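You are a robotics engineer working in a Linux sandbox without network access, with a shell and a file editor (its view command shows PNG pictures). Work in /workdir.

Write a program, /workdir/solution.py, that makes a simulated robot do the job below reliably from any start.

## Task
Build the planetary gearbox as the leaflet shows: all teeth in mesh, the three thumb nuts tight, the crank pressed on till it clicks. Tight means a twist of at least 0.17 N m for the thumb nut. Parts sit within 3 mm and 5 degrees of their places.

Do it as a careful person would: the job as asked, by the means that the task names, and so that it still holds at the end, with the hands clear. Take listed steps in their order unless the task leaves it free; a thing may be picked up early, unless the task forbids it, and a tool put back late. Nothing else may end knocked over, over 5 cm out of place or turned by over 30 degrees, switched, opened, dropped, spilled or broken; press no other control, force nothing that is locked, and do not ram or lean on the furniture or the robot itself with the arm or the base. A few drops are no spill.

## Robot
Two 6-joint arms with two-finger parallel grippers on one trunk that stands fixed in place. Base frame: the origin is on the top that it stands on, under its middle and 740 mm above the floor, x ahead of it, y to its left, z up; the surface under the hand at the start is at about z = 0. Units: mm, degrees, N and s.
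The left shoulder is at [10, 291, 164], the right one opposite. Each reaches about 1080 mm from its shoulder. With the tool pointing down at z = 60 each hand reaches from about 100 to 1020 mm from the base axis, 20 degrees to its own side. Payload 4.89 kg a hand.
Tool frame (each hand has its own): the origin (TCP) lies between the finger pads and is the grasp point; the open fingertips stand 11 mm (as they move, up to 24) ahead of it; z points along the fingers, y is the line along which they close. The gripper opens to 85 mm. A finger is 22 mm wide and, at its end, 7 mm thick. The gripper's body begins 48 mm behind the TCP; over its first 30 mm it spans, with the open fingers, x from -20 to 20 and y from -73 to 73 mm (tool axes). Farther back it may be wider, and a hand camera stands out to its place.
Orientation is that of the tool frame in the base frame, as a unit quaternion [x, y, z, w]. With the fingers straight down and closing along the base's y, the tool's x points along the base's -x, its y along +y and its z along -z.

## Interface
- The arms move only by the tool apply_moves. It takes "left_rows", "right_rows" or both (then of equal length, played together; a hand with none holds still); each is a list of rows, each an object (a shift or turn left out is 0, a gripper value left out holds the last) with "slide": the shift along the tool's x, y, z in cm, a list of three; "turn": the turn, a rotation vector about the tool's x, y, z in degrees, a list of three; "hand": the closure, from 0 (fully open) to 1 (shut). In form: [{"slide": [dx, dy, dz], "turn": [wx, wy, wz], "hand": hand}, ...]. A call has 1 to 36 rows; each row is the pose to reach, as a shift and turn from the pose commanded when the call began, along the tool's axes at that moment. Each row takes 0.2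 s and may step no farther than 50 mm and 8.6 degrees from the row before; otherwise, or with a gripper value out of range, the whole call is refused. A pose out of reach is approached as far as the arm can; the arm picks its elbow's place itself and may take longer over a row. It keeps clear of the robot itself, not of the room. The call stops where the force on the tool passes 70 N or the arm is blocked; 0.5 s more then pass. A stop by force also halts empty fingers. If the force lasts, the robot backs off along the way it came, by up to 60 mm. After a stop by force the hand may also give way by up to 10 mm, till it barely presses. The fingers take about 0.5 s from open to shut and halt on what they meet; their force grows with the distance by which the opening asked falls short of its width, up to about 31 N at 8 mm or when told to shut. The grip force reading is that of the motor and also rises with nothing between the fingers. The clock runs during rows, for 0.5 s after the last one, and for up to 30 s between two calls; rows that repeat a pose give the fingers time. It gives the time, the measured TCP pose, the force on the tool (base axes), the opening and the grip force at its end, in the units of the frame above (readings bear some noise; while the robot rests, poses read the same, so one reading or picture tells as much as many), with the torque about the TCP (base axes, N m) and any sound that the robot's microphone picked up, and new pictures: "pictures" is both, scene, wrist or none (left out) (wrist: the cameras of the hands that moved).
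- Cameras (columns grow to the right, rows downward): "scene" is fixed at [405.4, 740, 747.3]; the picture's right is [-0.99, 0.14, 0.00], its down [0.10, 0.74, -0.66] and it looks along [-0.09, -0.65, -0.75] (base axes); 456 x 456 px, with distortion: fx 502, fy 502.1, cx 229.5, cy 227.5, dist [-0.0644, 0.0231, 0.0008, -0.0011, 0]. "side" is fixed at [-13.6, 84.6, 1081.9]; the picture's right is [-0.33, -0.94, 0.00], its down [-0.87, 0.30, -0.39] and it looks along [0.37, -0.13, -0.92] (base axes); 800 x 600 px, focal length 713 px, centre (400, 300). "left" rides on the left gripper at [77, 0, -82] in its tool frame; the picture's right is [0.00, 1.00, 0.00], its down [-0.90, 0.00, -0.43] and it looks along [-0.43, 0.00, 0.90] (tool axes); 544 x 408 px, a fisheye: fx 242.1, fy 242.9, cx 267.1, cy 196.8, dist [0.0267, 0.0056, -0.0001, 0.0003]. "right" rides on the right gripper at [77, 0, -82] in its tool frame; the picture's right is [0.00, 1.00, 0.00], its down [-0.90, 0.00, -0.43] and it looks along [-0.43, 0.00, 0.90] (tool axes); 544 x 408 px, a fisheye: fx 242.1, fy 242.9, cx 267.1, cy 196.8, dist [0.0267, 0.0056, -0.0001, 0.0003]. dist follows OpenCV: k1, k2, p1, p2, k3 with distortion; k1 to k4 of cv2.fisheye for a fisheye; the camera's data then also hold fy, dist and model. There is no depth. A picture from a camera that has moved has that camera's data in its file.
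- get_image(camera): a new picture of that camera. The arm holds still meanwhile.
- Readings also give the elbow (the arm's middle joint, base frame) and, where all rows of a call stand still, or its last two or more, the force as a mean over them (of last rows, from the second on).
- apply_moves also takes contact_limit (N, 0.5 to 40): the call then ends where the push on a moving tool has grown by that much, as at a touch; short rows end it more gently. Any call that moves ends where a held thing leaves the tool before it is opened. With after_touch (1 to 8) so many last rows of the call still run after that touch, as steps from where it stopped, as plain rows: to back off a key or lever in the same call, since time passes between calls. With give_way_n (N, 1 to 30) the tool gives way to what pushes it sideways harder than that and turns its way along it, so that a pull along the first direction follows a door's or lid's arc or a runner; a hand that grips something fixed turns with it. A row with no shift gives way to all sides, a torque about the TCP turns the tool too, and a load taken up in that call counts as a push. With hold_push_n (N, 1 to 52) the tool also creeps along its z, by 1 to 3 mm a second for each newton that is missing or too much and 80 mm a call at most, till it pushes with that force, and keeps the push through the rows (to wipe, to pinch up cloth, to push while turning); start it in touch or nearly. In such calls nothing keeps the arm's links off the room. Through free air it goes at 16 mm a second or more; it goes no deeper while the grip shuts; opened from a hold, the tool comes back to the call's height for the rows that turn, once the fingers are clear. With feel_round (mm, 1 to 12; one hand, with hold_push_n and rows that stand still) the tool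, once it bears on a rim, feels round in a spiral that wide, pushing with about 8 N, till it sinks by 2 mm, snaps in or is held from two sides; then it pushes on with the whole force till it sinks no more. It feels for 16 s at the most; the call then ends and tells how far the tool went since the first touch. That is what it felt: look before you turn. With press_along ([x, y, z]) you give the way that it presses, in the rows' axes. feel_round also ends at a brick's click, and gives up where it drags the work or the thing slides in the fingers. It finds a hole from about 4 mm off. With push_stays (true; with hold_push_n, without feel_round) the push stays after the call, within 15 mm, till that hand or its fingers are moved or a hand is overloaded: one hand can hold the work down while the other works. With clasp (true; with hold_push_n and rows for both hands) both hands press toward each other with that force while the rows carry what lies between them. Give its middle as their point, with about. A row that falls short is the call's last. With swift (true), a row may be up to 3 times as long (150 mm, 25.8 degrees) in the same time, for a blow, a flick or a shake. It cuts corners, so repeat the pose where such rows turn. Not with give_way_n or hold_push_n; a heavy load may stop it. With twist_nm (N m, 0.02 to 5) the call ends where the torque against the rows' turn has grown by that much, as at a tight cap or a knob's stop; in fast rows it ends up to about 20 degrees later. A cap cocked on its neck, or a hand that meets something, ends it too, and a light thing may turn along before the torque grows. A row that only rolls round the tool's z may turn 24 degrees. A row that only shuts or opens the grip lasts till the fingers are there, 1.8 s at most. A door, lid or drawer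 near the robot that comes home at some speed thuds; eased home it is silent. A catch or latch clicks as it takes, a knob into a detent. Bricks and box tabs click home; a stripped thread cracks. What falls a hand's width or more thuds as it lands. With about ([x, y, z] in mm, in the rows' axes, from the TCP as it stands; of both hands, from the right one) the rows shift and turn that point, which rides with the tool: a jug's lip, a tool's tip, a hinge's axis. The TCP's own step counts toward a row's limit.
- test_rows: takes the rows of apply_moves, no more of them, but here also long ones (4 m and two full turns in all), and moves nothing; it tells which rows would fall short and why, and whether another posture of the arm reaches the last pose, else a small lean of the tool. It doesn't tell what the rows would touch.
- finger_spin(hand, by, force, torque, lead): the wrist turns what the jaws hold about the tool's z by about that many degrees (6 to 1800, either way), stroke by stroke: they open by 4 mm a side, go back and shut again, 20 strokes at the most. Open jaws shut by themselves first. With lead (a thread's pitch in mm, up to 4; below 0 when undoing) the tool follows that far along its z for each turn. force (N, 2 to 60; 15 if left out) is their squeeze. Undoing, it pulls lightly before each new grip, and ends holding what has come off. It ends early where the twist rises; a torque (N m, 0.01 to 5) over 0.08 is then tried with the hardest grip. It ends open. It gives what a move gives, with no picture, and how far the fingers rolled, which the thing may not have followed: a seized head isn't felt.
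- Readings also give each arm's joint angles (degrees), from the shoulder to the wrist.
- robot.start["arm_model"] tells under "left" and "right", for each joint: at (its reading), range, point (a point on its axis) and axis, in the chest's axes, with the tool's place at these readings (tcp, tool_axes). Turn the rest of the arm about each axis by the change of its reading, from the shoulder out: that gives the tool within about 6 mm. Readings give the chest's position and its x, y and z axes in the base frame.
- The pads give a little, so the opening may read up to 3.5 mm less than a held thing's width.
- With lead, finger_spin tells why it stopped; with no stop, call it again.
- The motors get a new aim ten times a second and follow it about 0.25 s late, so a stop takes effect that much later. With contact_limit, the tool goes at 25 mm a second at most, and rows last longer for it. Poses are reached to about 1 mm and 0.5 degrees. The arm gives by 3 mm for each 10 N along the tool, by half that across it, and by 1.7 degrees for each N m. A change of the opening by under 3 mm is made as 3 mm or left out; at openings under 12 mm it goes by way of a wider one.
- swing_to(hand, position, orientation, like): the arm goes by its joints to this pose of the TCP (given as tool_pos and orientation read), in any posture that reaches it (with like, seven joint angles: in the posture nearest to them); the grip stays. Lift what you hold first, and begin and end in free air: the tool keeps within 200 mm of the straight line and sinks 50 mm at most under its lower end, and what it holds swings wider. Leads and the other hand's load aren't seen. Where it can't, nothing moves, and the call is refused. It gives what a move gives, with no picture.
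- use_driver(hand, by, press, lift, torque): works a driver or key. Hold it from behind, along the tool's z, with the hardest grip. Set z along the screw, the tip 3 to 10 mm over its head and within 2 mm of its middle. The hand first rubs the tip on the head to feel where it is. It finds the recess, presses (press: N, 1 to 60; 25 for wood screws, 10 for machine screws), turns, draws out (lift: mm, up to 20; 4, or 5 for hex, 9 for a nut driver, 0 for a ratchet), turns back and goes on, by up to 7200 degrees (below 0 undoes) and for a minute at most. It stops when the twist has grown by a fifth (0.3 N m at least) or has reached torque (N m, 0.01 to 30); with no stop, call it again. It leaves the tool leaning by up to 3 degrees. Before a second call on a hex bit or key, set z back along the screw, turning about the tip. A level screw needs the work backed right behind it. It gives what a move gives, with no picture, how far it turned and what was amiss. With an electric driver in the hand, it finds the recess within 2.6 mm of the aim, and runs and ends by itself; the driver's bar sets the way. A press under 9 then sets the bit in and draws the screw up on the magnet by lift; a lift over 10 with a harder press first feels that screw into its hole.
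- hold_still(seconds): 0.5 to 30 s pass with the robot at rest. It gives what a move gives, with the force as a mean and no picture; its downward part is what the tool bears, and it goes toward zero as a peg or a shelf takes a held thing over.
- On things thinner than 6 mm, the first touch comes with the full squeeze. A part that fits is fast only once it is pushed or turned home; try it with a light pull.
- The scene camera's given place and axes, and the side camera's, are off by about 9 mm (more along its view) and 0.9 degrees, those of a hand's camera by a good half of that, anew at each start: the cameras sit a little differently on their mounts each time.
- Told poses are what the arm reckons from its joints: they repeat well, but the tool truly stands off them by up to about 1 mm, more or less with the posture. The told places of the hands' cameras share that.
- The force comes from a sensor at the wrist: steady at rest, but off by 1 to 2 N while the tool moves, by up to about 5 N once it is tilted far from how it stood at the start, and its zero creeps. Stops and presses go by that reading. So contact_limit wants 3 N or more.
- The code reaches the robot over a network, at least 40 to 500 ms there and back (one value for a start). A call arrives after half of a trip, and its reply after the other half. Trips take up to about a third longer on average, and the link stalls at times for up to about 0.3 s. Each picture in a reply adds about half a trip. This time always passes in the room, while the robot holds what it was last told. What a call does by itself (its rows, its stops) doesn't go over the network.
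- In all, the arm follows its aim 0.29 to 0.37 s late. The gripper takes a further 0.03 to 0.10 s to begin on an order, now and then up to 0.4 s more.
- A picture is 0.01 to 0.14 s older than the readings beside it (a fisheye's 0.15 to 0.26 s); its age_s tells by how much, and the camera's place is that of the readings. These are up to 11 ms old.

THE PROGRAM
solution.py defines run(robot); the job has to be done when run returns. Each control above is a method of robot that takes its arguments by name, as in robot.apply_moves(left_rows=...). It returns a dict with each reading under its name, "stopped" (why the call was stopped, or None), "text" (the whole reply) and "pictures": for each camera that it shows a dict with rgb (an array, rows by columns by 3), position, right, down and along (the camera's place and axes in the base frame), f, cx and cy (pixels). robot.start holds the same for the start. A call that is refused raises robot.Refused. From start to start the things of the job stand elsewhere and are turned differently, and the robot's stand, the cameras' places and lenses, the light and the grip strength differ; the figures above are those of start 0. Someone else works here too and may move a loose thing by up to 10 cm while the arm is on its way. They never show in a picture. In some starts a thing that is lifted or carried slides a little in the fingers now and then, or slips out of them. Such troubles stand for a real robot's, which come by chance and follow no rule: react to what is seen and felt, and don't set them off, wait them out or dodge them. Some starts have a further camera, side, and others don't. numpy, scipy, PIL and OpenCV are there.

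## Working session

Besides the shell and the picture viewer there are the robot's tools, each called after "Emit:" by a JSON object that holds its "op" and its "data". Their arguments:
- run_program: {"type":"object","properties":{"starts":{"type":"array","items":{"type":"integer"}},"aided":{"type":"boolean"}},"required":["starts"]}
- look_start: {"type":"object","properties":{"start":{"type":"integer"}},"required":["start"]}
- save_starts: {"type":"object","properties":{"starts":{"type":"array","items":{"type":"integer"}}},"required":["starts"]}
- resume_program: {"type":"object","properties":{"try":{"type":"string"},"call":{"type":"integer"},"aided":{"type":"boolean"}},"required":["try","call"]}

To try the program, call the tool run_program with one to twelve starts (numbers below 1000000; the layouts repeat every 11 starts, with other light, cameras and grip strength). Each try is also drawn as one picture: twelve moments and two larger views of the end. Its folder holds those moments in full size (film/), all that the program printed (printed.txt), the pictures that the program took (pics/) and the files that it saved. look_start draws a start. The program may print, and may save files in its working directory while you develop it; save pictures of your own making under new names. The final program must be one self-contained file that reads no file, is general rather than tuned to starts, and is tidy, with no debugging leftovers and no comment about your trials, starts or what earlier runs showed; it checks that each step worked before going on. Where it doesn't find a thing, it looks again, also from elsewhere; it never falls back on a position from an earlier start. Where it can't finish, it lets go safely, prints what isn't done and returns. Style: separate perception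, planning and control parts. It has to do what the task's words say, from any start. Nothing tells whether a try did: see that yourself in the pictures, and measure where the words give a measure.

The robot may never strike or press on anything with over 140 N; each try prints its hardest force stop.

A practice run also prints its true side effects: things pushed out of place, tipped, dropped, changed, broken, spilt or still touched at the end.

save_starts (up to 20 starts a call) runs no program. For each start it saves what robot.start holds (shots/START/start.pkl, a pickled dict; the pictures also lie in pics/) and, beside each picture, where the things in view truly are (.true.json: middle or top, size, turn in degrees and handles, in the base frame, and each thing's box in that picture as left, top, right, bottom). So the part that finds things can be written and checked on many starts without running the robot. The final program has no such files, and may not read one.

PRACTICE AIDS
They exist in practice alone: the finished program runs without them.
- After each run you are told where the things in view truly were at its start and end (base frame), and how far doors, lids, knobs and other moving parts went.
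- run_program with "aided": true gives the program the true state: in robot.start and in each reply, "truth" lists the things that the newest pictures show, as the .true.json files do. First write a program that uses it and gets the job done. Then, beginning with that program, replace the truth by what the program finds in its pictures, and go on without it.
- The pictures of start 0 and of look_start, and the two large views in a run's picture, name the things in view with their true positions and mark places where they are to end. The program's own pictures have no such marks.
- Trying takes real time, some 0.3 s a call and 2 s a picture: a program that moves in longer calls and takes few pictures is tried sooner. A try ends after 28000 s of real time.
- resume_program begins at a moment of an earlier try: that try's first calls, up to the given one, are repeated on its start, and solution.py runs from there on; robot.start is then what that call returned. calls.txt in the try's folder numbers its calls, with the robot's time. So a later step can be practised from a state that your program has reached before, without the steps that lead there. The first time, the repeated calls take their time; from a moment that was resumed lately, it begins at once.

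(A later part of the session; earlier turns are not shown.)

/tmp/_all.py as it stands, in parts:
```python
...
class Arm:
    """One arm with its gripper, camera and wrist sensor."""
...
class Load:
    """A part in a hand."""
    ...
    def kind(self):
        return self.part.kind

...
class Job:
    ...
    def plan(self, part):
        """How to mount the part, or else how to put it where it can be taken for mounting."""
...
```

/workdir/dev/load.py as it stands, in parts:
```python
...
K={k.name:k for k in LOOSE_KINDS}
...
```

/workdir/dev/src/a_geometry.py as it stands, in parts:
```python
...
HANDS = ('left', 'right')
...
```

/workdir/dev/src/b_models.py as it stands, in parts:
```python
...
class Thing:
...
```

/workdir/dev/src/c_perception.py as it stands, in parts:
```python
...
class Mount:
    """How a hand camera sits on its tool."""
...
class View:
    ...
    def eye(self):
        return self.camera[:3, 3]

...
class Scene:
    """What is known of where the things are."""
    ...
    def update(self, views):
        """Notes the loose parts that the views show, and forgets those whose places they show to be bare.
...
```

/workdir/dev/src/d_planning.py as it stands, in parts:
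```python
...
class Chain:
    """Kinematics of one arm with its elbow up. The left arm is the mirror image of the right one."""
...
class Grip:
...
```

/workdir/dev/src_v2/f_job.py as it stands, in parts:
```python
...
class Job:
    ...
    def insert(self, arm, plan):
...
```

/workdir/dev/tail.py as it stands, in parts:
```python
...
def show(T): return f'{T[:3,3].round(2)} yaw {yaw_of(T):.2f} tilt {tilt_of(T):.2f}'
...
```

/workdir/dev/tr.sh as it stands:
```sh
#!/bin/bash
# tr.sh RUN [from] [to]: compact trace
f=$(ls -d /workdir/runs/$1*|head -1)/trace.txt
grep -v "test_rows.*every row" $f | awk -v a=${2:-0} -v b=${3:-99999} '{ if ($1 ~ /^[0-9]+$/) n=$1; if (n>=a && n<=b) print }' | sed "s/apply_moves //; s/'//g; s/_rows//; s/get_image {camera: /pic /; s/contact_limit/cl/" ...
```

Emit:
{"op": "run_program", "data": {"starts": [0,1,6,8]}}

```text
start 0: the program ran to its end; ended at 868 s after 437 calls; force stops 0; side effects: gb sun is still touched; picture: runs/020_start0/film.png
truly, at the start (base frame, mm): gearbox base middle [270.0, -40.0, 29.0], turned -129.0 degrees; ring gear middle [228.0, 211.0, 10.0], turned -87.0 degrees; planet carrier middle [278.0, 391.0, 14.0], turned 121.0 degrees; planet gear middle [364.0, 120.0, 12.0], turned 125.0 degrees; planet gear middle [458.0, -52.0, 12.0], turned 120.0 degrees; planet gear middle [425.0, 222.0, 12.0], turned -76.0 degrees; sun gear middle [483.0, 331.0, 26.0], turned 122.0 degrees; spacer middle [277.0, -308.0, 8.0], turned -152.0 degrees; spacer middle [439.0, -453.0, 8.0], turned -97.0 degrees; spacer middle [230.0, -285.0, 8.0], turned -114.0 degrees; bearing bridge middle [374.0, -323.0, 7.0], turned 96.0 degrees; thumb nut middle [457.0, 53.0, 7.0], turned 112.0 degrees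; thumb nut middle [235.0, -406.0, 7.0], turned 118.0 degrees; thumb nut middle [453.0, -155.0, 7.0], turned -26.0 degrees; crank middle [197.0, -214.0, 10.0], turned -153.0 degrees; gearbox leaflet middle [624.0, -52.0, 133.0], turned -86.0 degrees
truly, at the end (base frame, mm): gearbox base middle [234.0, -21.0, 29.0], turned -115.0 degrees; ring gear middle [240.0, -25.0, 20.0], turned -115.0 degrees; planet carrier middle [226.0, -17.0, 24.0], turned -116.0 degrees; planet gear middle [202.0, -5.0, 30.0], turned 131.0 degrees; planet gear middle [236.0, -57.0, 30.0], turned 130.0 degrees; planet gear middle [264.0, -1.0, 30.0], turned -52.0 degrees; sun gear middle [295.0, -17.0, 193.0], turned 134.0 degrees; spacer middle [277.0, -308.0, 8.0], turned -152.0 degrees; spacer middle [439.0, -453.0, 8.0], turned -97.0 degrees; spacer middle [230.0, -285.0, 8.0], turned -114.0 degrees; bearing bridge middle [374.0, -323.0, 7.0], turned 96.0 degrees; thumb nut middle [457.0, 53.0, 7.0], turned 112.0 degrees; thumb nut middle [235.0, -406.0, 7.0], turned 118.0 degrees; thumb nut middle [453.0, -155.0, 7.0], turned -26.0 degrees; crank middle [197.0, -214.0, 10.0], turned -153.0 degrees; gearbox leaflet middle [624.0, -52.0, 133.0], turned -86.0 degrees
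Setback: the sun gear does not go down onto its seat.
Setback: the gearbox is not where it was.
Setback: the sun gear does not go down onto its seat.
Setback: the gearbox is not where it was.
Setback: the sun gear does not go down onto its seat.
Setback: the gearbox is not where it was.
Traceback (most recent call last):
  File "solution.py", line 1894, in run
    _main(_REC)
    ~~~~~^^^^^^
  File "solution.py", line 1853, in run
    Job(robot).build()
    ~~~~~~~~~~~~~~~~^^
  File "solution.py", line 1847, in build
    self.persist(self.mount, kind)
    ~~~~~~~~~~~~^^^^^^^^^^^^^^^^^^
  File "solution.py", line 1833, in persist
    return step(*arguments)
  File "solution.py", line 1759, in mount
    part = Thing(kind, self.lower(self.line_up(plan)), mounted=True)
                                  ~~~~~~~~~~~~^^^^^^
  File "solution.py", line 1709, in line_up
    self.track_gearbox(arm, views)
    ~~~~~~~~~~~~~~~~~~^^^^^^^^^^^^
  File "solution.py", line 1601, in track_gearbox
    raise Setback('the gearbox is not where it was')
<run_path>.Setback: the gearbox is not where it was

calls 437 real 749 cpu 56

start 1: the program ran to its end; ended at 882 s after 454 calls; force stops 0; side effects: none; picture: runs/020_start1/film.png
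truly, at the start (base frame, mm): gearbox base middle [297.0, 93.0, 29.0], turned -81.0 degrees; ring gear middle [318.0, 296.0, 10.0], turned -87.0 degrees; planet carrier middle [259.0, 439.0, 14.0], turned -177.0 degrees; planet gear middle [443.0, 202.0, 12.0], turned -74.0 degrees; planet gear middle [397.0, 573.0, 12.0], turned -151.0 degrees; planet gear middle [474.0, 449.0, 12.0], turned -26.0 degrees; sun gear middle [97.0, 139.0, 26.0], turned -119.0 degrees; spacer middle [168.0, 9.0, 8.0], turned -35.0 degrees; spacer middle [193.0, -33.0, 8.0], turned -40.0 degrees; spacer middle [205.0, -280.0, 8.0], turned -159.0 degrees; bearing bridge middle [395.0, -122.0, 7.0], turned 23.0 degrees; thumb nut middle [241.0, -171.0, 7.0], turned 52.0 degrees; thumb nut middle [349.0, -310.0, 7.0], turned -73.0 degrees; thumb nut middle [464.0, 138.0, 7.0], turned -150.0 degrees; crank middle [380.0, -391.0, 10.0], turned 157.0 degrees; gearbox leaflet middle [634.0, 70.0, 133.0], turned -90.0 degrees
truly, at the end (base frame, mm): gearbox base middle [294.0, 94.0, 29.0], turned -83.0 degrees; ring gear middle [301.0, 95.0, 20.0], turned -83.0 degrees; planet carrier middle [298.0, 102.0, 24.0], turned 156.0 degrees; planet gear middle [309.0, 127.0, 30.0], turned -80.0 degrees; planet gear middle [316.0, 65.0, 30.0], turned -139.0 degrees; planet gear middle [259.0, 90.0, 30.0], turned -19.0 degrees; sun gear middle [294.0, 94.0, 44.0], turned -133.0 degrees; spacer middle [252.0, 149.0, 37.0], turned -44.0 degrees; spacer middle [267.0, 30.0, 38.0], turned -43.0 degrees; spacer middle [362.0, 103.0, 38.0], turned -166.0 degrees; bearing bridge middle [283.0, 108.0, 52.0], turned 37.0 degrees; thumb nut middle [188.0, 52.0, 7.0], turned -98.0 degrees; thumb nut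 middle [349.0, -309.0, 7.0], turned -67.0 degrees; thumb nut middle [252.0, 149.0, 56.0], turned 175.0 degrees; crank middle [380.0, -391.0, 10.0], turned 157.0 degrees
Setback: the thumb nut does not run down its thread.
Setback: the gearbox is not where it was.
Setback: the thumb nut does not run down its thread.
Setback: the gearbox is not where it was.
Setback: the gearbox is not where it was.
Setback: a part slipped out of the right hand.
Traceback (most recent call last):
  File "solution.py", line 1894, in run
    _main(_REC)
    ~~~~~^^^^^^
  File "solution.py", line 1853, in run
    Job(robot).build()
    ~~~~~~~~~~~~~~~~^^
  File "solution.py", line 1847, in build
    self.persist(self.mount, kind)
    ~~~~~~~~~~~~^^^^^^^^^^^^^^^^^^
  File "solution.py", line 1832, in persist
    self.recover()
    ~~~~~~~~~~~~^^
  File "solution.py", line 1825, in recover
    self.put_down(load.part.pose)
    ~~~~~~~~~~~~~^^^^^^^^^^^^^^^^
  File "solution.py", line 1687, in put_down
    if arm.feel(shifted(tool, 4.0 * UP), 5.0, 4.0):
       ~~~~~~~~^^^^^^^^^^^^^^^^^^^^^^^^^^^^^^^^^^^
  File "solution.py", line 1377, in feel
    return self.follow(line(self.aim, goal, step), contact_limit=limit)
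           ~~~~~~~~~~~^^^^^^^^^^^^^^^^^^^^^^^^^^^^^^^^^^^^^^^^^^^^^^^^^
  File "solution.py", line 1347, in follow
    self._halt(poses)
    ~~~~~~~~~~^^^^^^^
  File "solution.py", line 1359, in _halt
    raise Setback(f'a part slipped out of the {self.hand} hand')
<run_path>.Setback: a part slipped out of the right hand

calls 454 real 614 cpu 96

start 6: the simulator could not run this start; take another

start 8: the program ran to its end; ended at 1118 s after 574 calls; force stops 0; side effects: gb nut3 is still touched; picture: runs/020_start8/film.png
truly, at the start (base frame, mm): gearbox base middle [187.0, 119.0, 29.0], turned -88.0 degrees; ring gear middle [392.0, 294.0, 10.0], turned -75.0 degrees; planet carrier middle [205.0, 545.0, 14.0], turned 133.0 degrees; planet gear middle [439.0, 52.0, 12.0], turned 41.0 degrees; planet gear middle [449.0, 478.0, 12.0], turned -171.0 degrees; planet gear middle [326.0, 461.0, 12.0], turned 98.0 degrees; sun gear middle [260.0, 338.0, 26.0], turned -138.0 degrees; spacer middle [411.0, -87.0, 8.0], turned -14.0 degrees; spacer middle [302.0, 13.0, 8.0], turned 68.0 degrees; spacer middle [155.0, -38.0, 8.0], turned -28.0 degrees; bearing bridge middle [161.0, -145.0, 7.0], turned 91.0 degrees; thumb nut middle [379.0, -302.0, 7.0], turned -18.0 degrees; thumb nut middle [331.0, -192.0, 7.0], turned -106.0 degrees; thumb nut middle [305.0, -271.0, 7.0], turned 13.0 degrees; crank middle [351.0, -58.0, 10.0], turned 15.0 degrees; gearbox leaflet middle [629.0, 43.0, 133.0], turned -91.0 degrees
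truly, at the end (base frame, mm): gearbox base middle [175.0, 127.0, 29.0], turned -92.0 degrees; ring gear middle [183.0, 127.0, 20.0], turned -92.0 degrees; planet carrier middle [180.0, 135.0, 24.0], turned 150.0 degrees; planet gear middle [193.0, 158.0, 30.0], turned 24.0 degrees; planet gear middle [194.0, 96.0, 30.0], turned 176.0 degrees; planet gear middle [140.0, 127.0, 30.0], turned 85.0 degrees; sun gear middle [175.0, 127.0, 44.0], turned -159.0 degrees; spacer middle [245.0, 126.0, 38.0], turned -14.0 degrees; spacer middle [140.0, 68.0, 38.0], turned 64.0 degrees; spacer middle [142.0, 188.0, 37.0], turned -34.0 degrees; bearing bridge middle [166.0, 112.0, 52.0], turned 149.0 degrees; thumb nut middle [379.0, -302.0, 7.0], turned -18.0 degrees; thumb nut middle [143.0, 188.0, 56.0], turned -138.0 degrees; thumb nut middle [224.0, 115.0, 196.0], turned 19.0 degrees; crank middle [351.0, -58.0, 10.0], turned 15.0 degrees; gearbox leaflet middle [629.0, 43.0, 133.0], turned -91.0 degrees
Setback: the gearbox is not where it was.
Setback: the gearbox is not where it was.
Setback: the gearbox is not where it was.
Setback: the thumb nut does not run down its thread.
Setback: the gearbox is not where it was.
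Setback: the gearbox is not where it was.
Setback: the gearbox is not where it was.
Setback: the gearbox is not where it was.
Setback: the gearbox is not where it was.
Traceback (most recent call last):
  File "solution.py", line 1894, in run
    _main(_REC)
    ~~~~~^^^^^^
  File "solution.py", line 1853, in run
    Job(robot).build()
    ~~~~~~~~~~~~~~~~^^
  File "solution.py", line 1847, in build
    self.persist(self.mount, kind)
    ~~~~~~~~~~~~^^^^^^^^^^^^^^^^^^
  File "solution.py", line 1833, in persist
    return step(*arguments)
  File "solution.py", line 1759, in mount
    part = Thing(kind, self.lower(self.line_up(plan)), mounted=True)
                                  ~~~~~~~~~~~~^^^^^^
  File "solution.py", line 1709, in line_up
    self.track_gearbox(arm, views)
    ~~~~~~~~~~~~~~~~~~^^^^^^^^^^^^
  File "solution.py", line 1601, in track_gearbox
    raise Setback('the gearbox is not where it was')
<run_path>.Setback: the gearbox is not where it was

calls 574 real 816 cpu 118
```

```bash
cd /workdir; grep -n "=====\|SETBACK" runs/020_start0/trace.txt | cut -c1-120; W=200 dev/tr.sh 020_start0 205 262 | grep -v "pic " | cut -c1-210
```

```text
83:   # ===== ring gear checkpoint 66
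121:   # ===== planet carrier checkpoint 90
182:   # ===== planet gear checkpoint 128
226:   # ===== planet gear checkpoint 151
269:   # ===== planet gear checkpoint 174
311:   # ===== sun gear checkpoint 197
391:   # SETBACK the sun gear does not go down onto its seat checkpoint 248
427:   # SETBACK the gearbox is not where it was checkpoint 273
515:   # SETBACK the sun gear does not go down onto its seat checkpoint 331
551:   # SETBACK the gearbox is not where it was checkpoint 356
636:   # SETBACK the sun gear does not go down onto its seat checkpoint 412
672:   # SETBACK the gearbox is not where it was checkpoint 437
205 {left: 1} t=345.3 p=[483.0, 331.6, 49.5] F=[0.0, -0.8, 0.8] M=[0.1, 0.0, 0.01] w=17.6 g=30.2  
   # gripped 17.6 18.0 seen [-1.28  0.21  1.43] [0.11 0.56 0.73] 0.74 86
207 {left: 6} t=347.5 p=[482.7, 331.5, 94.4] F=[-0.2, -0.4, -0.5] M=[0.07, -0.04, 0.01] w=17.6 g=31.2  
209 {left: 15} t=351.5 p=[331.7, -29.6, 102.7] F=[-0.7, 0.3, 0.9] M=[-0.03, -0.1, 0.01] w=17.6 g=30.9  
   # in hand [ 0.4   0.12 -1.31] [-0.55 -0.86 -0.17] 0.79 90 moved 1.46
   #     ring gear [270.62 -39.42   9.92] yaw -8.74 tilt 0.00 0.84 1170 moved [ 0.04  0.38 -0.08]
   #     base [270.36 -39.65  -0.15] yaw -8.91 tilt 0.00 0.82 232 moved [ 0.02  0.03 -0.15]
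   #     planet carrier [270.78 -39.15   9.93] yaw 112.22 tilt 0.00 0.84 82 moved [-0.45 -0.22 -0.07]
212 {left: 4} t=353.7 p=[271.4, -39.6, 132.1] F=[-0.2, -0.6, 0.3] M=[0.1, -0.03, 0.0] w=17.6 g=30.9  
   # in hand [ 1.6   0.07 -3.73] [-0.1  -2.44 -0.61] 0.82 92 moved 4.36
   # SLID
   #     ring gear [270.69 -39.59   9.94] yaw -8.74 tilt 0.00 0.81 2153 moved [ 0.07 -0.17 -0.06]
   #     base [270.45 -39.78  -0.48] yaw -8.90 tilt 0.00 0.82 537 moved [ 0.02  0.04 -0.48]
   #     planet carrier [272.42 -39.21  10.04] yaw 113.51 tilt 0.00 0.72 31 moved [1.58 0.11 0.04]
214 {left: 11, cl: 5.0} t=357.4 p=[274.6, -39.3, 89.4] F=[0.0, -1.2, 1.9] M=[0.21, 0.05, 0.02] w=17.6 g=31.3  
215 {left: 28, cl: 5.0} t=358.7 p=[274.6, -39.4, 89.4] F=[0.2, -1.5, 1.4] M=[0.22, 0.02, 0.02] w=17.6 g=31.1 STOP row 4 (left hand): TOUCH 
   # stopped at 43.42 [ 0.51 -0.25] [ 0.04 -0.19 -0.12]
216 {left: 8, hold_push_n: 9.0, feel_round: 2.5} t=364.2 p=[271.1, -39.8, 67.6] F=[-0.6, -0.3, 1.2] M=[0.07, -0.11, 0.01] w=17.6 g=30.9 STOP row 8 (left hand): it sank and bears again, or is held from
217 {left: 7, cl: 5.0} t=365.5 p=[271.1, -40.0, 67.6] F=[-0.8, -0.7, 1.1] M=[0.08, -0.14, 0.0] w=17.6 g=30.8 STOP row 4 (left hand): TOUCH 
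   # stopped at 21.6 [-2.71 -0.92] [-0.11 -0.01  0.  ]
218 {left: 3} t=366.9 p=[271.1, -40.0, 70.5] F=[-0.6, -0.5, 0.2] M=[0.08, -0.1, 0.01] w=17.6 g=30.9  
219 {left: 1, cl: 5.0} t=368.0 p=[272.2, -39.4, 70.5] F=[0.3, -0.9, 0.0] M=[0.09, -0.13, 0.02] w=17.6 g=31.1 STOP row 1 (left hand): TOUCH 
220 {left: 10, cl: 5.0} t=369.7 p=[272.6, -39.6, 67.6] F=[-0.6, -0.6, 1.6] M=[0.07, -0.09, 0.03] w=17.6 g=30.7 STOP row 5 (left hand): TOUCH 
   # stopped at 21.62 [-1.37 -0.71] [-0.13 -0.31 -2.27]
221 {left: 8, hold_push_n: 9.0, feel_round: 2.5} t=375.4 p=[270.2, -41.4, 67.4] F=[-1.7, -1.2, 1.4] M=[0.02, -0.09, 0.01] w=17.6 g=30.8 STOP row 8 (left hand): it sank and bears again, or is held from
222 {left: 7, cl: 5.0} t=376.7 p=[270.1, -41.5, 67.4] F=[-1.1, -1.0, 0.8] M=[0.06, -0.05, 0.01] w=17.6 g=30.9 STOP row 4 (left hand): TOUCH 
   # stopped at 21.39 [-3.6  -2.43] [0.   0.   0.11]
223 {left: 3} t=378.0 p=[270.7, -40.8, 70.0] F=[-2.2, -2.3, -1.0] M=[-0.03, 0.04, 0.0] w=17.6 g=30.8  
224 {left: 2, cl: 5.0} t=379.5 p=[273.2, -39.3, 70.3] F=[-0.1, -0.7, 0.2] M=[0.1, -0.02, 0.01] w=17.6 g=31.2 STOP row 2 (left hand): TOUCH 
225 {left: 10, cl: 5.0} t=381.3 p=[273.1, -39.6, 67.8] F=[-1.0, -0.7, 0.8] M=[0.1, -0.14, 0.01] w=17.6 g=31.0 STOP row 5 (left hand): TOUCH 
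   # stopped at 21.85 [-1.28 -0.46] [-0.29  0.14  0.09]
226 {left: 8, hold_push_n: 9.0, feel_round: 2.5} t=398.6 p=[267.9, -38.1, 67.5] F=[2.2, 7.4, 6.4] M=[0.18, -0.11, 0.01] w=17.6 g=31.0  the left tool went since the first touch: [-5.2, 1.7, -0.1]
227 {left: 7, cl: 5.0} t=399.9 p=[267.9, -38.1, 67.5] F=[0.2, 3.5, 1.4] M=[0.1, -0.07, 0.02] w=17.6 g=30.4 STOP row 4 (left hand): TOUCH 
   # stopped at 21.51 [-6.05  1.48] [0.13 0.01 0.92]
228 {left: 3} t=401.3 p=[267.1, -38.8, 70.3] F=[0.3, 1.8, -1.0] M=[0.12, -0.02, 0.01] w=17.6 g=31.2  
229 {left: 2, cl: 5.0} t=402.4 p=[268.9, -39.3, 71.1] F=[3.5, -0.7, 0.3] M=[0.08, -0.23, 0.02] w=17.6 g=31.1 STOP row 2 (left hand): TOUCH 
230 {left: 11, cl: 5.0} t=404.2 p=[269.3, -39.1, 67.5] F=[-1.0, -0.9, 1.1] M=[0.14, -0.13, 0.01] w=17.6 g=31.1 STOP row 6 (left hand): TOUCH 
   # stopped at 21.55 [-5.03 -0.22] [-0.05  0.16 -5.01]
231 {left: 8, hold_push_n: 9.0, feel_round: 2.5} t=421.5 p=[266.4, -36.3, 67.7] F=[-5.0, -9.5, 10.3] M=[0.09, 0.18, 0.05] w=17.6 g=30.7  the left tool went since the first touch: [-3.0, 2.9, 0.1]
232 {left: 7, cl: 5.0} t=422.9 p=[266.4, -36.5, 67.7] F=[-1.0, -4.0, 1.0] M=[-0.13, 0.03, 0.01] w=17.6 g=30.9 STOP row 4 (left hand): TOUCH 
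   # stopped at 21.76 [-7.97  1.98] [ 0.27 -0.19  0.81]
233 {left: 3} t=424.2 p=[266.5, -34.2, 69.9] F=[-0.3, -3.1, -0.5] M=[0.01, 0.02, 0.01] w=17.6 g=30.5  
234 {left: 3, cl: 5.0} t=425.4 p=[268.1, -35.5, 70.8] F=[2.3, -1.9, -0.2] M=[0.01, -0.12, 0.03] w=17.6 g=31.6 STOP row 3 (left hand): TOUCH 
235 {left: 12, cl: 5.0} t=427.1 p=[268.9, -36.0, 67.7] F=[-0.6, -0.2, 0.8] M=[0.12, -0.03, 0.02] w=17.6 g=30.5 STOP row 6 (left hand): TOUCH 
   # stopped at 21.78 [-5.85  3.28] [0.1  0.61 6.27]
236 {left: 8, hold_push_n: 9.0, feel_round: 2.5} t=434.0 p=[264.3, -34.0, 67.6] F=[0.6, 1.8, 1.2] M=[0.23, -0.05, 0.02] w=17.6 g=30.7 STOP row 8 (left hand): it sank and bears again, or is held from t
237 {left: 7, cl: 5.0} t=435.4 p=[264.4, -34.0, 67.6] F=[0.0, 1.2, 1.3] M=[0.2, -0.14, 0.02] w=17.6 g=30.6 STOP row 4 (left hand): TOUCH 
   # stopped at 21.66 [-10.05   4.87] [-0.11 -0.01  0.  ]
238 {left: 3} t=436.8 p=[264.4, -34.2, 69.3] F=[1.3, 2.8, -0.5] M=[0.14, -0.14, 0.01] w=17.6 g=30.6  
239 {left: 3, cl: 5.0} t=437.9 p=[266.3, -35.3, 70.3] F=[2.9, -2.1, 1.8] M=[-0.04, -0.17, 0.01] w=17.6 g=30.9 STOP row 3 (left hand): TOUCH 
240 {left: 12, cl: 5.0} t=439.9 p=[266.8, -35.6, 67.4] F=[-1.2, -0.3, 0.7] M=[0.0, -0.07, 0.01] w=17.6 g=30.4 STOP row 7 (left hand): TOUCH 
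   # stopped at 21.47 [-7.75  2.96] [-0.3   0.47 -6.93]
241 {left: 8, hold_push_n: 9.0, feel_round: 2.5} t=448.8 p=[262.0, -35.8, 67.7] F=[1.6, -2.5, 0.5] M=[-0.06, -0.06, 0.0] w=17.6 g=30.7 STOP row 8 (left hand): it sank and bears again, or is held from 
242 {left: 7, cl: 5.0} t=450.2 p=[261.9, -35.8, 67.6] F=[0.3, -1.3, 0.8] M=[0.12, -0.03, 0.01] w=17.6 g=31.3 STOP row 4 (left hand): TOUCH 
   # stopped at 21.66 [-12.56   2.75] [-0.21 -0.14  0.01]
243 {left: 3} t=451.6 p=[261.7, -35.5, 70.1] F=[0.8, -1.6, 0.3] M=[0.04, -0.03, 0.01] w=17.6 g=30.7  
244 {left: 4, cl: 5.0} t=452.8 p=[263.8, -36.1, 70.3] F=[3.2, -1.8, 0.1] M=[0.15, -0.14, 0.01] w=17.6 g=30.7 STOP row 3 (left hand): TOUCH 
245 {left: 15, cl: 5.0} t=454.8 p=[264.5, -36.2, 67.5] F=[-1.7, 0.4, 0.1] M=[0.07, -0.03, 0.01] w=17.6 g=31.3 STOP row 7 (left hand): TOUCH 
   # stopped at 21.57 [-10.18   3.43] [0.44 0.49 9.  ]
246 {left: 8, hold_push_n: 9.0, feel_round: 2.5} t=472.1 p=[259.8, -32.3, 67.5] F=[-3.1, -9.3, 9.4] M=[-0.01, 0.04, 0.05] w=17.6 g=30.2  the left tool went since the first touch: [-4.8, 4.0, -0.1]
247 {left: 7, cl: 5.0} t=473.6 p=[259.8, -31.4, 67.5] F=[-1.1, -4.2, 0.8] M=[-0.09, -0.08, 0.03] w=17.6 g=31.0 STOP row 4 (left hand): TOUCH 
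   # stopped at 21.57 [-14.86   7.79] [0.13 0.01 0.46]
248 {left: 3} t=474.9 p=[260.1, -29.9, 70.4] F=[-1.2, -3.9, -1.0] M=[0.03, -0.07, 0.02] w=17.6 g=30.4  
   # SETBACK the sun gear does not go down onto its seat checkpoint 248
249 {left: 7} t=477.1 p=[259.8, -29.2, 120.1] F=[-0.1, -0.2, -0.1] M=[0.01, -0.04, 0.0] w=17.6 g=30.7  
250 {left: 3} t=478.4 p=[260.0, -29.4, 128.2] F=[-0.1, -0.1, 0.2] M=[0.0, -0.01, 0.02] w=17.6 g=30.8  
252 {left: 16} t=482.5 p=[486.2, 332.2, 90.8] F=[-0.1, -0.2, 0.1] M=[0.04, -0.04, 0.04] w=17.6 g=30.9  
   # in hand [-2.9  -0.39  3.24] [-0.57  0.45 -1.12] 0.79 90 moved 4.49
   # SLID
254 {left: 10, cl: 5.0} t=485.5 p=[483.0, 332.8, 53.5] F=[-0.1, -0.9, 0.4] M=[0.12, -0.02, 0.01] w=17.6 g=31.1  
255 {left: 9, cl: 3.0} t=488.3 p=[483.2, 332.6, 49.6] F=[0.3, -0.5, 1.1] M=[0.08, 0.04, 0.02] w=17.6 g=30.5 STOP row 9 (left hand): TOUCH 
256 {left: 1} t=489.4 p=[483.2, 332.7, 49.6] F=[0.2, -0.5, 0.9] M=[0.09, 0.02, 0.03] w=30.4 g=0.1  
257 {left: 8} t=491.8 p=[482.6, 333.0, 110.3] F=[0.0, -0.4, 0.2] M=[0.04, -0.01, 0.01] w=30.4 g=0.0  
   # plan sun gear left True part [482.73 331.68   0.  ] yaw 62.20 tilt 0.00 pick yaw 2 tilt 0 goal [270.45 -39.78  18.  ] yaw 70.09 tilt 0.00 tilt 0
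259 {left: 4} t=493.6 p=[545.3, 334.4, 96.8] F=[-0.6, -0.3, 0.6] M=[0.03, -0.09, 0.04] w=30.4 g=0.1  
   # top fit [482.75 332.64  -0.11] yaw 31.80 tilt 0.00 0.9 219
   # plan sun gear left True part [482.75 332.64  -0.11] yaw 31.80 tilt 0.00 pick yaw 2 tilt 0 goal [270.45 -39.78  18.  ] yaw 40.09 tilt 0.00 tilt 0
262 {left: 4} t=495.9 p=[482.3, 332.7, 93.9] F=[0.3, -0.3, 1.1] M=[0.04, 0.05, 0.01] w=30.4 g=0.1  
```

```bash
cd /workdir; ls -la --time-style=full-iso runs/ | tail -6; ls -la --time-style=full-iso runs/020_start6 | head -30; for k in 0 1 8; do stat -c '%y %n' runs/020_start$k/printed.txt runs/020_start$k/trace.txt; done; ps aux | head -30
```

```text
drwxr-xr-x  4 agent agent 4096 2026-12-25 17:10:28.049470567 +0000 018_start0
drwxr-xr-x  4 agent agent 4096 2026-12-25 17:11:49.425466913 +0000 019_start0
drwxr-xr-x  4 agent agent 4096 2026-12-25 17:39:21.165392735 +0000 020_start0
drwxr-xr-x  4 agent agent 4096 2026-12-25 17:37:01.909398989 +0000 020_start1
drwxr-xr-x  4 agent agent 4096 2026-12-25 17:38:05.669396126 +0000 020_start6
drwxr-xr-x  4 agent agent 4096 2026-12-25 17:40:34.193389455 +0000 020_start8
total 964
drwxr-xr-x  4 agent agent  4096 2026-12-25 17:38:05.669396126 +0000 .
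drwxr-xr-x 34 agent agent  4096 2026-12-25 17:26:32.165427270 +0000 ..
drwxr-xr-x  2 agent agent 28672 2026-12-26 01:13:10.792169883 +0000 .link
-rw-r--r--  1 agent agent 40547 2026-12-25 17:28:09.753635402 +0000 ck110.pkl
-rw-r--r--  1 agent agent 40547 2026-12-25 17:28:29.519729153 +0000 ck131.pkl
-rw-r--r--  1 agent agent 40547 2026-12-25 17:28:50.925034964 +0000 ck152.pkl
-rw-r--r--  1 agent agent 40547 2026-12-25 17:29:46.402125790 +0000 ck175.pkl
-rw-r--r--  1 agent agent 40547 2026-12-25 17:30:10.941417445 +0000 ck196.pkl
-rw-r--r--  1 agent agent 40547 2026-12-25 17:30:38.670118832 +0000 ck219.pkl
-rw-r--r--  1 agent agent 41048 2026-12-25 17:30:53.245885426 +0000 ck235.pkl
-rw-r--r--  1 agent agent 40548 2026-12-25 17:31:21.507786971 +0000 ck263.pkl
-rw-r--r--  1 agent agent 40548 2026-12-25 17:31:41.530233325 +0000 ck284.pkl
-rw-r--r--  1 agent agent 40891 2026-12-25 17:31:49.401053235 +0000 ck294.pkl
-rw-r--r--  1 agent agent 40548 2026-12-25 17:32:38.496960295 +0000 ck327.pkl
-rw-r--r--  1 agent agent 40548 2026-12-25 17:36:13.673438468 +0000 ck360.pkl
-rw-r--r--  1 agent agent 41049 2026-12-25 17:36:31.908430533 +0000 ck377.pkl
-rw-r--r--  1 agent agent 40548 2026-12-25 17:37:19.381016529 +0000 ck417.pkl
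-rw-r--r--  1 agent agent 41049 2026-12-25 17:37:38.949639032 +0000 ck434.pkl
-rw-r--r--  1 agent agent 41049 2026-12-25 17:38:05.671386863 +0000 ck457.pkl
-rw-r--r--  1 agent agent 40547 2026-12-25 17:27:22.498559889 +0000 ck65.pkl
-rw-r--r--  1 agent agent 40547 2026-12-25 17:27:48.328944211 +0000 ck89.pkl
drwxr-xr-x  2 agent agent 12288 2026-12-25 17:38:08.617164425 +0000 pics
-rw-r--r--  1 agent agent   321 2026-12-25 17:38:05.669396126 +0000 printed.txt
-rw-r--r--  1 agent agent 96107 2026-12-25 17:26:30.474589983 +0000 solution.py
-rw-r--r--  1 agent agent 70096 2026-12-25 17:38:12.863637310 +0000 trace.txt
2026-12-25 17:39:01.637393612 +0000 runs/020_start0/printed.txt
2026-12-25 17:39:01.541393616 +0000 runs/020_start0/trace.txt
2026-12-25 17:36:47.209399649 +0000 runs/020_start1/printed.txt
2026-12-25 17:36:47.111352942 +0000 runs/020_start1/trace.txt
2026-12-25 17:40:09.601390560 +0000 runs/020_start8/printed.txt
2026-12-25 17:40:09.494051519 +0000 runs/020_start8/trace.txt
USER       PID %CPU %MEM    VSZ   RSS TTY      STAT START   TIME COMMAND
root         1  0.3  0.3  65720 13416 ?        S<Ll Dec25   2:18 /process_api --firecracker-init --addr 0.0.0.0:2024 --max-ws-buffer-size 32768 --block-local-connections --log-vsock-port 5002 --control-vsock-port 5001 --listen-vsock-port 2024 --tcp-readiness-only --auth-required
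root         2  0.0  0.0      0     0 ?        S    Dec25   0:00 [kthreadd]
root         3  0.0  0.0      0     0 ?        S    Dec25   0:00 [pool_workqueue_release]
root         4  0.0  0.0      0     0 ?        I<   Dec25   0:00 [kworker/R-rcu_gp]
root         5  0.0  0.0      0     0 ?        I<   Dec25   0:00 [kworker/R-sync_wq]
root         6  0.0  0.0      0     0 ?        I<   Dec25   0:00 [kworker/R-kvfree_rcu_reclaim]
root         7  0.0  0.0      0     0 ?        I<   Dec25   0:00 [kworker/R-slub_flushwq]
root         8  0.0  0.0      0     0 ?        I<   Dec25   0:00 [kworker/R-netns]
root        10  0.0  0.0      0     0 ?        I<   Dec25   0:00 [kworker/0:0H-kblockd]
root        13  0.0  0.0      0     0 ?        I<   Dec25   0:00 [kworker/R-mm_percpu_wq]
root        14  0.0  0.0      0     0 ?        S    Dec25   0:00 [ksoftirqd/0]
root        15  0.0  0.0      0     0 ?        I    Dec25   0:02 [rcu_preempt]
root        16  0.0  0.0      0     0 ?        S    Dec25   0:00 [rcu_exp_par_gp_kthread_worker/0]
root        17  0.0  0.0      0     0 ?        S    Dec25   0:00 [rcu_exp_gp_kthread_worker]
root        18  0.0  0.0      0     0 ?        S    Dec25   0:02 [migration/0]
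root        19  0.0  0.0      0     0 ?        I<   Dec25   0:00 [kworker/R-vmap_drain]
root        20  0.0  0.0      0     0 ?        I<   Dec25   0:00 [kworker/R-vmap_drain_helpers]
root        21  0.0  0.0      0     0 ?        S    Dec25   0:00 [cpuhp/0]
root        22  0.0  0.0      0     0 ?        S    Dec25   0:00 [cpuhp/1]
root        23  0.0  0.0      0     0 ?        S    Dec25   0:02 [migration/1]
root        24  0.0  0.0      0     0 ?        S    Dec25   0:00 [ksoftirqd/1]
root        26  0.0  0.0      0     0 ?        I<   Dec25   0:00 [kworker/1:0H-kblockd]
root        27  0.0  0.0      0     0 ?        S    Dec25   0:00 [kdevtmpfs]
root        28  0.0  0.0      0     0 ?        I<   Dec25   0:00 [kworker/R-inet_frag_wq]
root        29  0.0  0.0      0     0 ?        I    Dec25   0:00 [rcu_tasks_kthread]
root        30  0.0  0.0      0     0 ?        I    Dec25   0:00 [rcu_tasks_rude_kthread]
root        31  0.0  0.0      0     0 ?        I<   Dec25   0:00 [kworker/R-cgroup_pidlist_destroy]
root        32  0.0  0.0      0     0 ?        S    Dec25   0:00 [kauditd]
root        33  0.0  0.0      0     0 ?        S<   Dec25   0:00 [pr/ttyS0]
```

```bash
cd /workdir && (W=330 dev/tr.sh 020_start6 | tail -22; cat runs/020_start6/printed.txt; tail -5 runs/020_start6/calls.txt | cut -c1-300)
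```

```text
447 pic right}  
   # both fit [ 400.78 -138.98    0.13] yaw 0.03 tilt 0.00 0.96 243 close 0.98 123
448 {right: 12, cl: 6.0} t=1062.1 p=[401.1, -138.8, 27.2] F=[0.9, -1.1, 0.6] M=[0.14, 0.13, 0.02] w=35.9 g=0.0  
449 {right: 1} t=1063.5 p=[401.1, -138.8, 27.1] F=[1.1, -1.0, 0.8] M=[0.13, 0.13, 0.02] w=22.9 g=42.7  
450 pic right}  
   # gripped 22.9 23.5 seen [-0.34 -0.06  0.14] [ 0.03 -0.8  -0.02] 1.0 54
451 {right: 6} t=1066.4 p=[400.6, -139.2, 71.9] F=[0.7, -0.1, -0.6] M=[-0.01, 0.11, 0.01] w=22.9 g=42.8  
453 {right: 12} t=1070.5 p=[259.7, 125.1, 132.3] F=[1.0, -1.0, -0.2] M=[0.13, 0.13, 0.01] w=22.9 g=42.4  
454 pic right}  
   # in hand [-0.1  -0.02  0.13] [-0.02  0.9   0.  ] 1.0 55 moved 0.27
   #     ring gear [271.98   0.01   9.9 ] yaw 131.86 tilt 11.77 0.41 7 moved [ 0. -0.  0.]
456 {right: 6} t=1074.0 p=[271.6, 50.7, 216.7] F=[0.0, -0.2, -0.1] M=[0.03, -0.02, 0.03] w=22.9 g=41.7  
457 pic right}  
   # find gearbox [272.04   0.09   9.7 ] yaw 20.18 tilt 0.00 0.5204081632653061
   # SETBACK the gearbox is not where it was checkpoint 457
459 {right: 11} t=1079.2 p=[400.4, -139.0, 71.8] F=[0.3, 0.0, 0.1] M=[-0.01, 0.07, 0.03] w=22.9 g=43.2  
460 pic right}  
   # in hand [ 0.05 -0.03  0.06] [-0.01  1.52 -0.02] 1.0 54 moved 0.25
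461 {right: 11, cl: 5.0} t=1083.2 p=[400.4, -139.2, 31.2] F=[0.7, -0.2, 0.2] M=[0.03, 0.09, 0.02] w=22.9 g=42.6  
462 {right: 9, cl: 3.0} t=1086.1 p=[400.7, -138.9, 27.0] F=[0.9, -0.6, 1.3] M=[0.08, 0.09, 0.03] w=22.9 g=42.8 STOP row 9 (right hand): TOUCH 
463 {right: 1} t=1087.5 p=[400.7, -138.9, 26.9] F=[0.6, -0.3, 0.8] M=[0.04, 0.07, 0.04] w=35.9 g=0.1  
464 {right: 9} t=1090.4 p=[400.4, -139.1, 109.7] F=[0.9, -0.7, -0.1] M=[0.09, 0.13, 0.0] w=35.9 g=0.1  
Setback: the gearbox is not where it was.
Setback: a part slipped out of the right hand.
Setback: the thumb nut does not run down its thread.
Setback: the gearbox is not where it was.
Setback: the thumb nut does not run down its thread.
Setback: the gearbox is not where it was.
Setback: the gearbox is not where it was.tail: cannot open 'runs/020_start6/calls.txt' for reading: No such file or directory
```

```bash
cd /workdir
cat > dev/off/ck.py <<'E'
import sys; sys.path.insert(0,'/workdir/dev')
from load import *
import load
def job_of(path):
    d=pickle.load(open(path,'rb')); job=Job.__new__(Job); job.arms={}; job.load=job.lost_at=None; vars(job).update(d.get('extra',{}))
    for h in HANDS:
        a=job.arms[h]=Arm.__new__(Arm); vars(a).update(d['arms'][h]); a.mount=Mount(*d['mounts'][h])
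        a.chain=Chain(d['start']['arm_model'][h],np.array(d['start']['chest position']))
    job.scene=Scene(np.eye(4)); job.scene.leaflet=d['leaflet']; job.scene.base=d['base']
    job.scene.parts=[Thing(K[n],p,m) for n,p,m in d['parts']]
    if d.get('load'):
        h,n,p,g,lp,ls=d['load']; job.load=Load(job.arms[h],Thing(K[n],p),Grip(*g),lp,ls)
    return job
E
cat > /tmp/a.py <<'E'
import sys; sys.path.insert(0,'/workdir/dev/off')
from ck import *
import faulthandler; faulthandler.dump_traceback_later(25,exit=True)
job=job_of('/workdir/runs/020_start6/ck457.pkl'); part=job.load.part; job.scene.parts.append(part); job.load=None
print(show(job.scene.base)); [print(p.kind.name,p.mounted,show(p.pose)) for p in job.scene.parts]
job.plan(part)
E
python /tmp/a.py 2>&1 | tail -30
```

```text
Timeout (0:00:25)!
Thread 0x00007f6f4c144780 (most recent call first):
  File "/tmp/_all.py", line 1000 in box_gap
  File "/tmp/_all.py", line 1052 in gap
  File "/tmp/_all.py", line 1061 in <genexpr>
  File "/tmp/_all.py", line 1061 in allows
  File "/tmp/_all.py", line 1240 in plan_mounting
  File "/tmp/_all.py", line 1281 in <lambda>
  File "/tmp/_all.py", line 1269 in plan_moving
  File "/tmp/_all.py", line 1281 in plan_step
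  File "/tmp/_all.py", line 1608 in plan
  File "/tmp/a.py", line 6 in <module>
```

```bash
cd /workdir && W=250 dev/tr.sh 020_start1 300 372 | grep -v "pic " | cut -c1-250
```

```text
300 {right: 4} t=479.6 p=[402.0, -137.6, 75.7] F=[0.1, 0.2, 0.3] M=[-0.03, 0.03, -0.01] w=43.1 g=0.1  
   # both fit [ 401.72 -137.94   -0.19] yaw 23.09 tilt 0.00 0.8 1653 close 0.76 703
302 {right: 12, cl: 6.0} t=483.1 p=[401.7, -138.2, 30.0] F=[-0.6, 0.5, 0.6] M=[-0.1, -0.07, 0.01] w=43.1 g=0.0  
303 {right: 1} t=484.9 p=[401.7, -138.1, 30.1] F=[-0.6, 0.2, 1.0] M=[-0.04, -0.1, 0.03] w=31.9 g=41.0  
   # gripped 31.9 31.0 seen [-0.34  0.15 -0.44] [ 0.33 -1.17  0.05] 0.69 449
305 {right: 6} t=487.0 p=[401.3, -138.3, 75.4] F=[-0.1, 0.4, -0.5] M=[-0.1, -0.02, 0.01] w=31.9 g=40.3  
307 {right: 11} t=490.2 p=[354.7, 119.6, 126.9] F=[-0.1, 0.3, 0.1] M=[-0.06, -0.02, 0.01] w=31.9 g=40.6  
   # in hand [-0.17  0.11  0.22] [0.01 0.17 0.11] 0.56 368 moved 0.32
   #     ring gear [297.98  93.64  10.  ] yaw 40.45 tilt 0.00 0.75 949 moved [0. 0. 0.]
   #     planet carrier [297.58  93.6   10.  ] yaw 38.98 tilt 0.00 0.0 0 moved [0. 0. 0.]
   #     sun gear [297.6   93.56  18.  ] yaw -10.64 tilt 0.00 0.78 188 moved [0. 0. 0.]
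310 {right: 4} t=492.3 p=[297.5, 92.7, 111.6] F=[0.1, 0.6, -0.3] M=[-0.11, 0.04, 0.01] w=31.9 g=40.9  
   # in hand [-0.18  0.    0.21] [0.07 0.22 0.07] 0.76 497 moved 0.29
   #     ring gear [297.98  93.64  10.  ] yaw 40.45 tilt 0.00 0.75 1229 moved [0. 0. 0.]
   #     planet carrier [297.58  93.6   10.  ] yaw 38.98 tilt 0.00 0.0 0 moved [0. 0. 0.]
   #     sun gear [297.6   93.56  18.  ] yaw -10.64 tilt 0.00 0.62 53 moved [ 0. -0.  0.]
312 {right: 3, cl: 5.0} t=494.3 p=[297.6, 92.4, 102.7] F=[-0.2, 0.7, -0.4] M=[-0.11, 0.0, 0.03] w=31.9 g=41.2  
313 {right: 30, cl: 5.0} t=501.0 p=[297.8, 92.8, 75.4] F=[-0.3, 0.1, 1.0] M=[0.01, -0.02, -0.01] w=31.9 g=40.3 STOP row 30 (right hand): TOUCH 
   # stopped at 45.07 [ 0.83 -0.08] [ 0.02 -0.15 -0.22]
314 {right: 1} t=502.1 p=[297.8, 92.8, 75.4] F=[-0.4, 0.1, 0.7] M=[-0.02, -0.04, 0.0] w=37.5 g=0.1  
315 {right: 6} t=504.0 p=[297.5, 92.8, 120.4] F=[-0.3, 0.6, -0.3] M=[-0.11, -0.04, 0.02] w=37.5 g=0.1  
   #     ring gear [297.98  93.64  10.  ] yaw 40.45 tilt 0.00 0.73 626 moved [0. 0. 0.]
   #     planet carrier [297.58  93.6   10.  ] yaw 38.98 tilt 0.00 0.0 0 moved [0. 0. 0.]
   # seated bearing bridge [0. 0. 0.] 0.0 0.46 336
   # ===== thumb nut checkpoint 316
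   # plan thumb nut left True part [463.12 136.28  -0.02] yaw -0.43 tilt 0.00 pick yaw 0 tilt 0 goal [252.18 146.    50.  ] yaw 0.00 tilt 0.00 tilt 0
318 {right: 26} t=513.7 p=[481.2, -519.7, 330.0] F=[-0.4, 0.4, -0.1] M=[-0.11, -0.04, 0.01] w=37.5 g=0.0  
320 {left: 17} t=517.9 p=[525.8, 135.2, 90.8] F=[-0.1, 0.6, 1.0] M=[-0.06, -0.01, 0.01] w=21.7 g=0.1  
   # top fit [463.32 137.66  -0.09] yaw -0.11 tilt 0.00 0.98 130
   # plan thumb nut left True part [463.32 137.66  -0.09] yaw -0.11 tilt 0.00 pick yaw 0 tilt 0 goal [252.18 146.    50.  ] yaw 0.00 tilt 0.00 tilt 0
323 {left: 4} t=522.5 p=[462.8, 137.0, 72.9] F=[-0.4, 0.8, 1.2] M=[-0.08, -0.04, 0.0] w=35.6 g=0.1  
   # both fit [463.31 137.53  -0.08] yaw 0.02 tilt 0.00 0.94 242 close 0.94 117
325 {left: 12, cl: 6.0} t=525.9 p=[463.0, 137.7, 26.7] F=[0.5, 0.1, 1.0] M=[0.0, 0.07, 0.01] w=35.6 g=0.1  
326 {left: 1} t=527.0 p=[463.0, 137.7, 26.7] F=[0.2, -0.2, 1.4] M=[0.03, 0.04, 0.01] w=23.6 g=40.9  
   # gripped 23.6 23.5 seen [-0.06 -0.17 -0.34] [-0.03  1.81  0.05] 0.98 56
328 {left: 6} t=529.1 p=[463.0, 137.9, 72.0] F=[0.4, 0.3, -0.2] M=[-0.03, 0.05, -0.01] w=22.9 g=40.6  
330 {left: 7} t=531.5 p=[315.3, 145.6, 132.0] F=[0.6, 0.3, 0.4] M=[-0.02, 0.08, -0.01] w=22.9 g=41.4  
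   # in hand [ 0.54 -0.15 -0.48] [-0.14  0.84  0.03] 0.98 51 moved 0.67
   #     ring gear [297.98  93.64  10.  ] yaw 40.45 tilt 0.00 0.7 659 moved [ 0. -0.  0.]
   #     planet carrier [297.58  93.6   10.  ] yaw 38.98 tilt 0.00 0.0 0 moved [0. 0. 0.]
333 {left: 4} t=533.5 p=[252.1, 145.5, 108.6] F=[1.1, 0.1, 0.7] M=[0.01, 0.16, 0.0] w=22.9 g=40.4  
   # in hand [-0.39  0.16  0.26] [ 0.03 -0.47  0.03] 0.91 48 moved 0.46
   #     ring gear [297.98  93.64  10.  ] yaw 40.45 tilt 0.00 0.68 1053 moved [ 0. -0.  0.]
   #     planet carrier [297.58  93.6   10.  ] yaw 38.98 tilt 0.00 0.0 0 moved [0. 0. 0.]
335 {left: 6, cl: 5.0} t=536.0 p=[252.2, 145.4, 88.4] F=[-0.1, 0.9, 0.8] M=[-0.1, -0.01, 0.01] w=22.9 g=40.7  
336 {left: 9, cl: 5.0} t=538.2 p=[251.9, 145.7, 82.3] F=[0.0, 0.6, 0.8] M=[0.06, 0.06, 0.04] w=22.9 g=40.7 STOP row 8 (left hand): TOUCH 
   # stopped at 55.44 [ 0.01 -0.26] [ 0.08 -0.07  0.07]
337 finger_spin {hand: left, by: 360, lead: 1.0} t=557.0 p=[251.8, 145.4, 82.0] F=[0.2, 0.1, 0.9] M=[0.02, 0.04, 0.0] w=34.7 g=0.0  fingers rolled: 360.0 | strokes: 3
338 {left: 27} t=563.1 p=[251.7, 145.5, 81.1] F=[0.7, 0.0, 0.6] M=[0.03, 0.09, 0.01] w=34.7 g=0.0  
   #     ring gear [297.98  93.64  10.  ] yaw 40.45 tilt 0.00 0.43 307 moved [0. 0. 0.]
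   # seated thumb nut [ 0.09 -0.13  5.49] 1.2 0.89 109
340 finger_spin {hand: left, by: 1440, lead: 1.0} t=628.1 p=[251.7, 147.2, 78.2] F=[0.8, 0.1, 1.3] M=[0.03, 0.09, 0.0] w=34.7 g=0.1  fingers rolled: 1080.0 | strokes: 7
341 {left: 28} t=634.4 p=[251.8, 147.3, 78.2] F=[0.5, 0.4, 0.6] M=[0.0, 0.04, 0.01] w=34.7 g=0.2  
   #     ring gear [297.98  93.64  10.  ] yaw 40.45 tilt 0.00 0.46 319 moved [0. 0. 0.]
   # seated thumb nut [0.17 1.24 2.32] 1.5 0.86 105
343 finger_spin {hand: left, by: 360, lead: 1.0} t=654.0 p=[251.9, 147.6, 77.1] F=[0.9, 0.7, 0.9] M=[-0.07, 0.1, -0.01] w=34.7 g=0.1  fingers rolled: 360.0 | strokes: 3
344 {left: 27} t=660.1 p=[251.6, 147.7, 77.2] F=[0.2, 0.3, 0.4] M=[-0.02, 0.0, -0.01] w=34.7 g=0.0  
   #     ring gear [297.98  93.64  10.  ] yaw 40.45 tilt 0.00 0.27 191 moved [0. 0. 0.]
   # seated thumb nut [0.01 2.06 1.04] 2.0 0.83 101
346 finger_spin {hand: left, by: 360, lead: 1.0} t=679.5 p=[251.0, 148.8, 77.6] F=[0.4, 0.3, 0.3] M=[-0.02, 0.06, 0.02] w=34.7 g=0.1  fingers rolled: 360.0 | strokes: 3
347 {left: 27} t=685.6 p=[250.6, 148.6, 77.0] F=[0.6, -0.3, 0.6] M=[0.06, 0.08, -0.01] w=34.7 g=0.2  
   #     ring gear [297.98  93.64  10.  ] yaw 40.45 tilt 0.00 0.21 142 moved [0. 0. 0.]
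   # seated thumb nut [-0.09  3.02 -0.1 ] 1.9 0.81 99
349 finger_spin {hand: left, by: 360, lead: 1.0} t=714.0 p=[250.9, 149.2, 76.5] F=[0.5, 0.0, 1.2] M=[0.02, 0.06, 0.0] w=34.7 g=0.2 STOP it turns too hard, or the strokes slip, at about 0.36 N m fingers rolled: 63.0 | strokes: 4 | stopped: it turns to
350 {left: 3} t=715.3 p=[251.0, 149.2, 76.4] F=[0.1, -0.1, 1.0] M=[0.02, 0.0, 0.0] w=34.7 g=0.0  
   #     ring gear [297.98  93.64  10.  ] yaw 40.45 tilt 0.00 0.15 102 moved [0. 0. 0.]
   # seated thumb nut [0.09 3.33 0.25] 1.5 0.87 106
   # SETBACK the thumb nut does not run down its thread checkpoint 351
352 {left: 6} t=717.6 p=[250.8, 149.3, 120.0] F=[0.8, 0.4, 1.2] M=[-0.03, 0.1, -0.01] w=34.7 g=0.1  
   # plan thumb nut right True part [ 240.3  -171.46   -0.01] yaw 0.78 tilt 0.00 pick yaw 1 tilt 0 goal [273.34  27.49  50.  ] yaw 60.00 tilt 0.00 tilt 0
354 {left: 17} t=723.8 p=[479.3, 520.3, 330.8] F=[0.8, -0.3, 0.3] M=[0.07, 0.1, 0.0] w=34.7 g=0.0  
356 {right: 16} t=727.8 p=[303.2, -170.1, 89.9] F=[-0.3, 0.5, 0.4] M=[-0.11, -0.02, 0.02] w=37.5 g=0.1  
   # top fit [ 240.19 -170.74   -0.05] yaw -0.12 tilt 0.00 1.0 129
   # plan thumb nut right True part [ 240.19 -170.74   -0.05] yaw -0.12 tilt 0.00 pick yaw 0 tilt 0 goal [273.34  27.49  50.  ] yaw 60.00 tilt 0.00 tilt 0
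359 {right: 4} t=731.6 p=[240.1, -170.5, 71.8] F=[-0.5, 0.3, 0.2] M=[-0.09, -0.05, 0.01] w=34.7 g=0.0  
   # both fit [ 240.17 -170.77    0.6 ] yaw 0.10 tilt 0.00 0.99 253 close 0.98 124
361 {right: 12, cl: 6.0} t=735.0 p=[240.4, -170.9, 27.4] F=[-0.4, 0.4, 1.0] M=[-0.09, -0.02, 0.02] w=34.7 g=0.0  
362 {right: 1} t=736.1 p=[240.4, -170.9, 27.5] F=[-0.4, 0.4, 1.3] M=[-0.09, -0.03, 0.03] w=23.9 g=40.1  
   # gripped 23.9 23.5 seen [-0.41  0.02 -0.13] [ 0.03 -0.29  0.04] 1.0 57
364 {right: 6} t=738.2 p=[240.2, -171.0, 72.4] F=[-0.4, 0.3, -0.4] M=[-0.06, -0.05, 0.03] w=23.9 g=40.9  
366 {right: 11} t=741.3 p=[304.5, 81.9, 132.6] F=[-0.5, 0.3, -0.2] M=[-0.08, -0.05, 0.0] w=23.9 g=41.3  
   # in hand [-0.16  0.05  0.21] [0.05 0.61 0.  ] 0.95 55 moved 0.32
   #     ring gear [297.98  93.64  10.  ] yaw 40.45 tilt 0.00 0.13 102 moved [0. 0. 0.]
369 {right: 5} t=743.6 p=[322.8, 137.1, 216.7] F=[-0.7, 0.5, -0.3] M=[-0.11, -0.09, 0.01] w=23.9 g=41.1  
   # find gearbox [294.14  94.21   9.65] yaw 117.28 tilt 0.00 0.525934861278649
   # SETBACK the gearbox is not where it was checkpoint 370
372 {right: 13} t=747.8 p=[240.8, -171.4, 73.1] F=[-0.6, 1.0, 0.0] M=[-0.19, -0.04, 0.02] w=23.9 g=41.1  
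```

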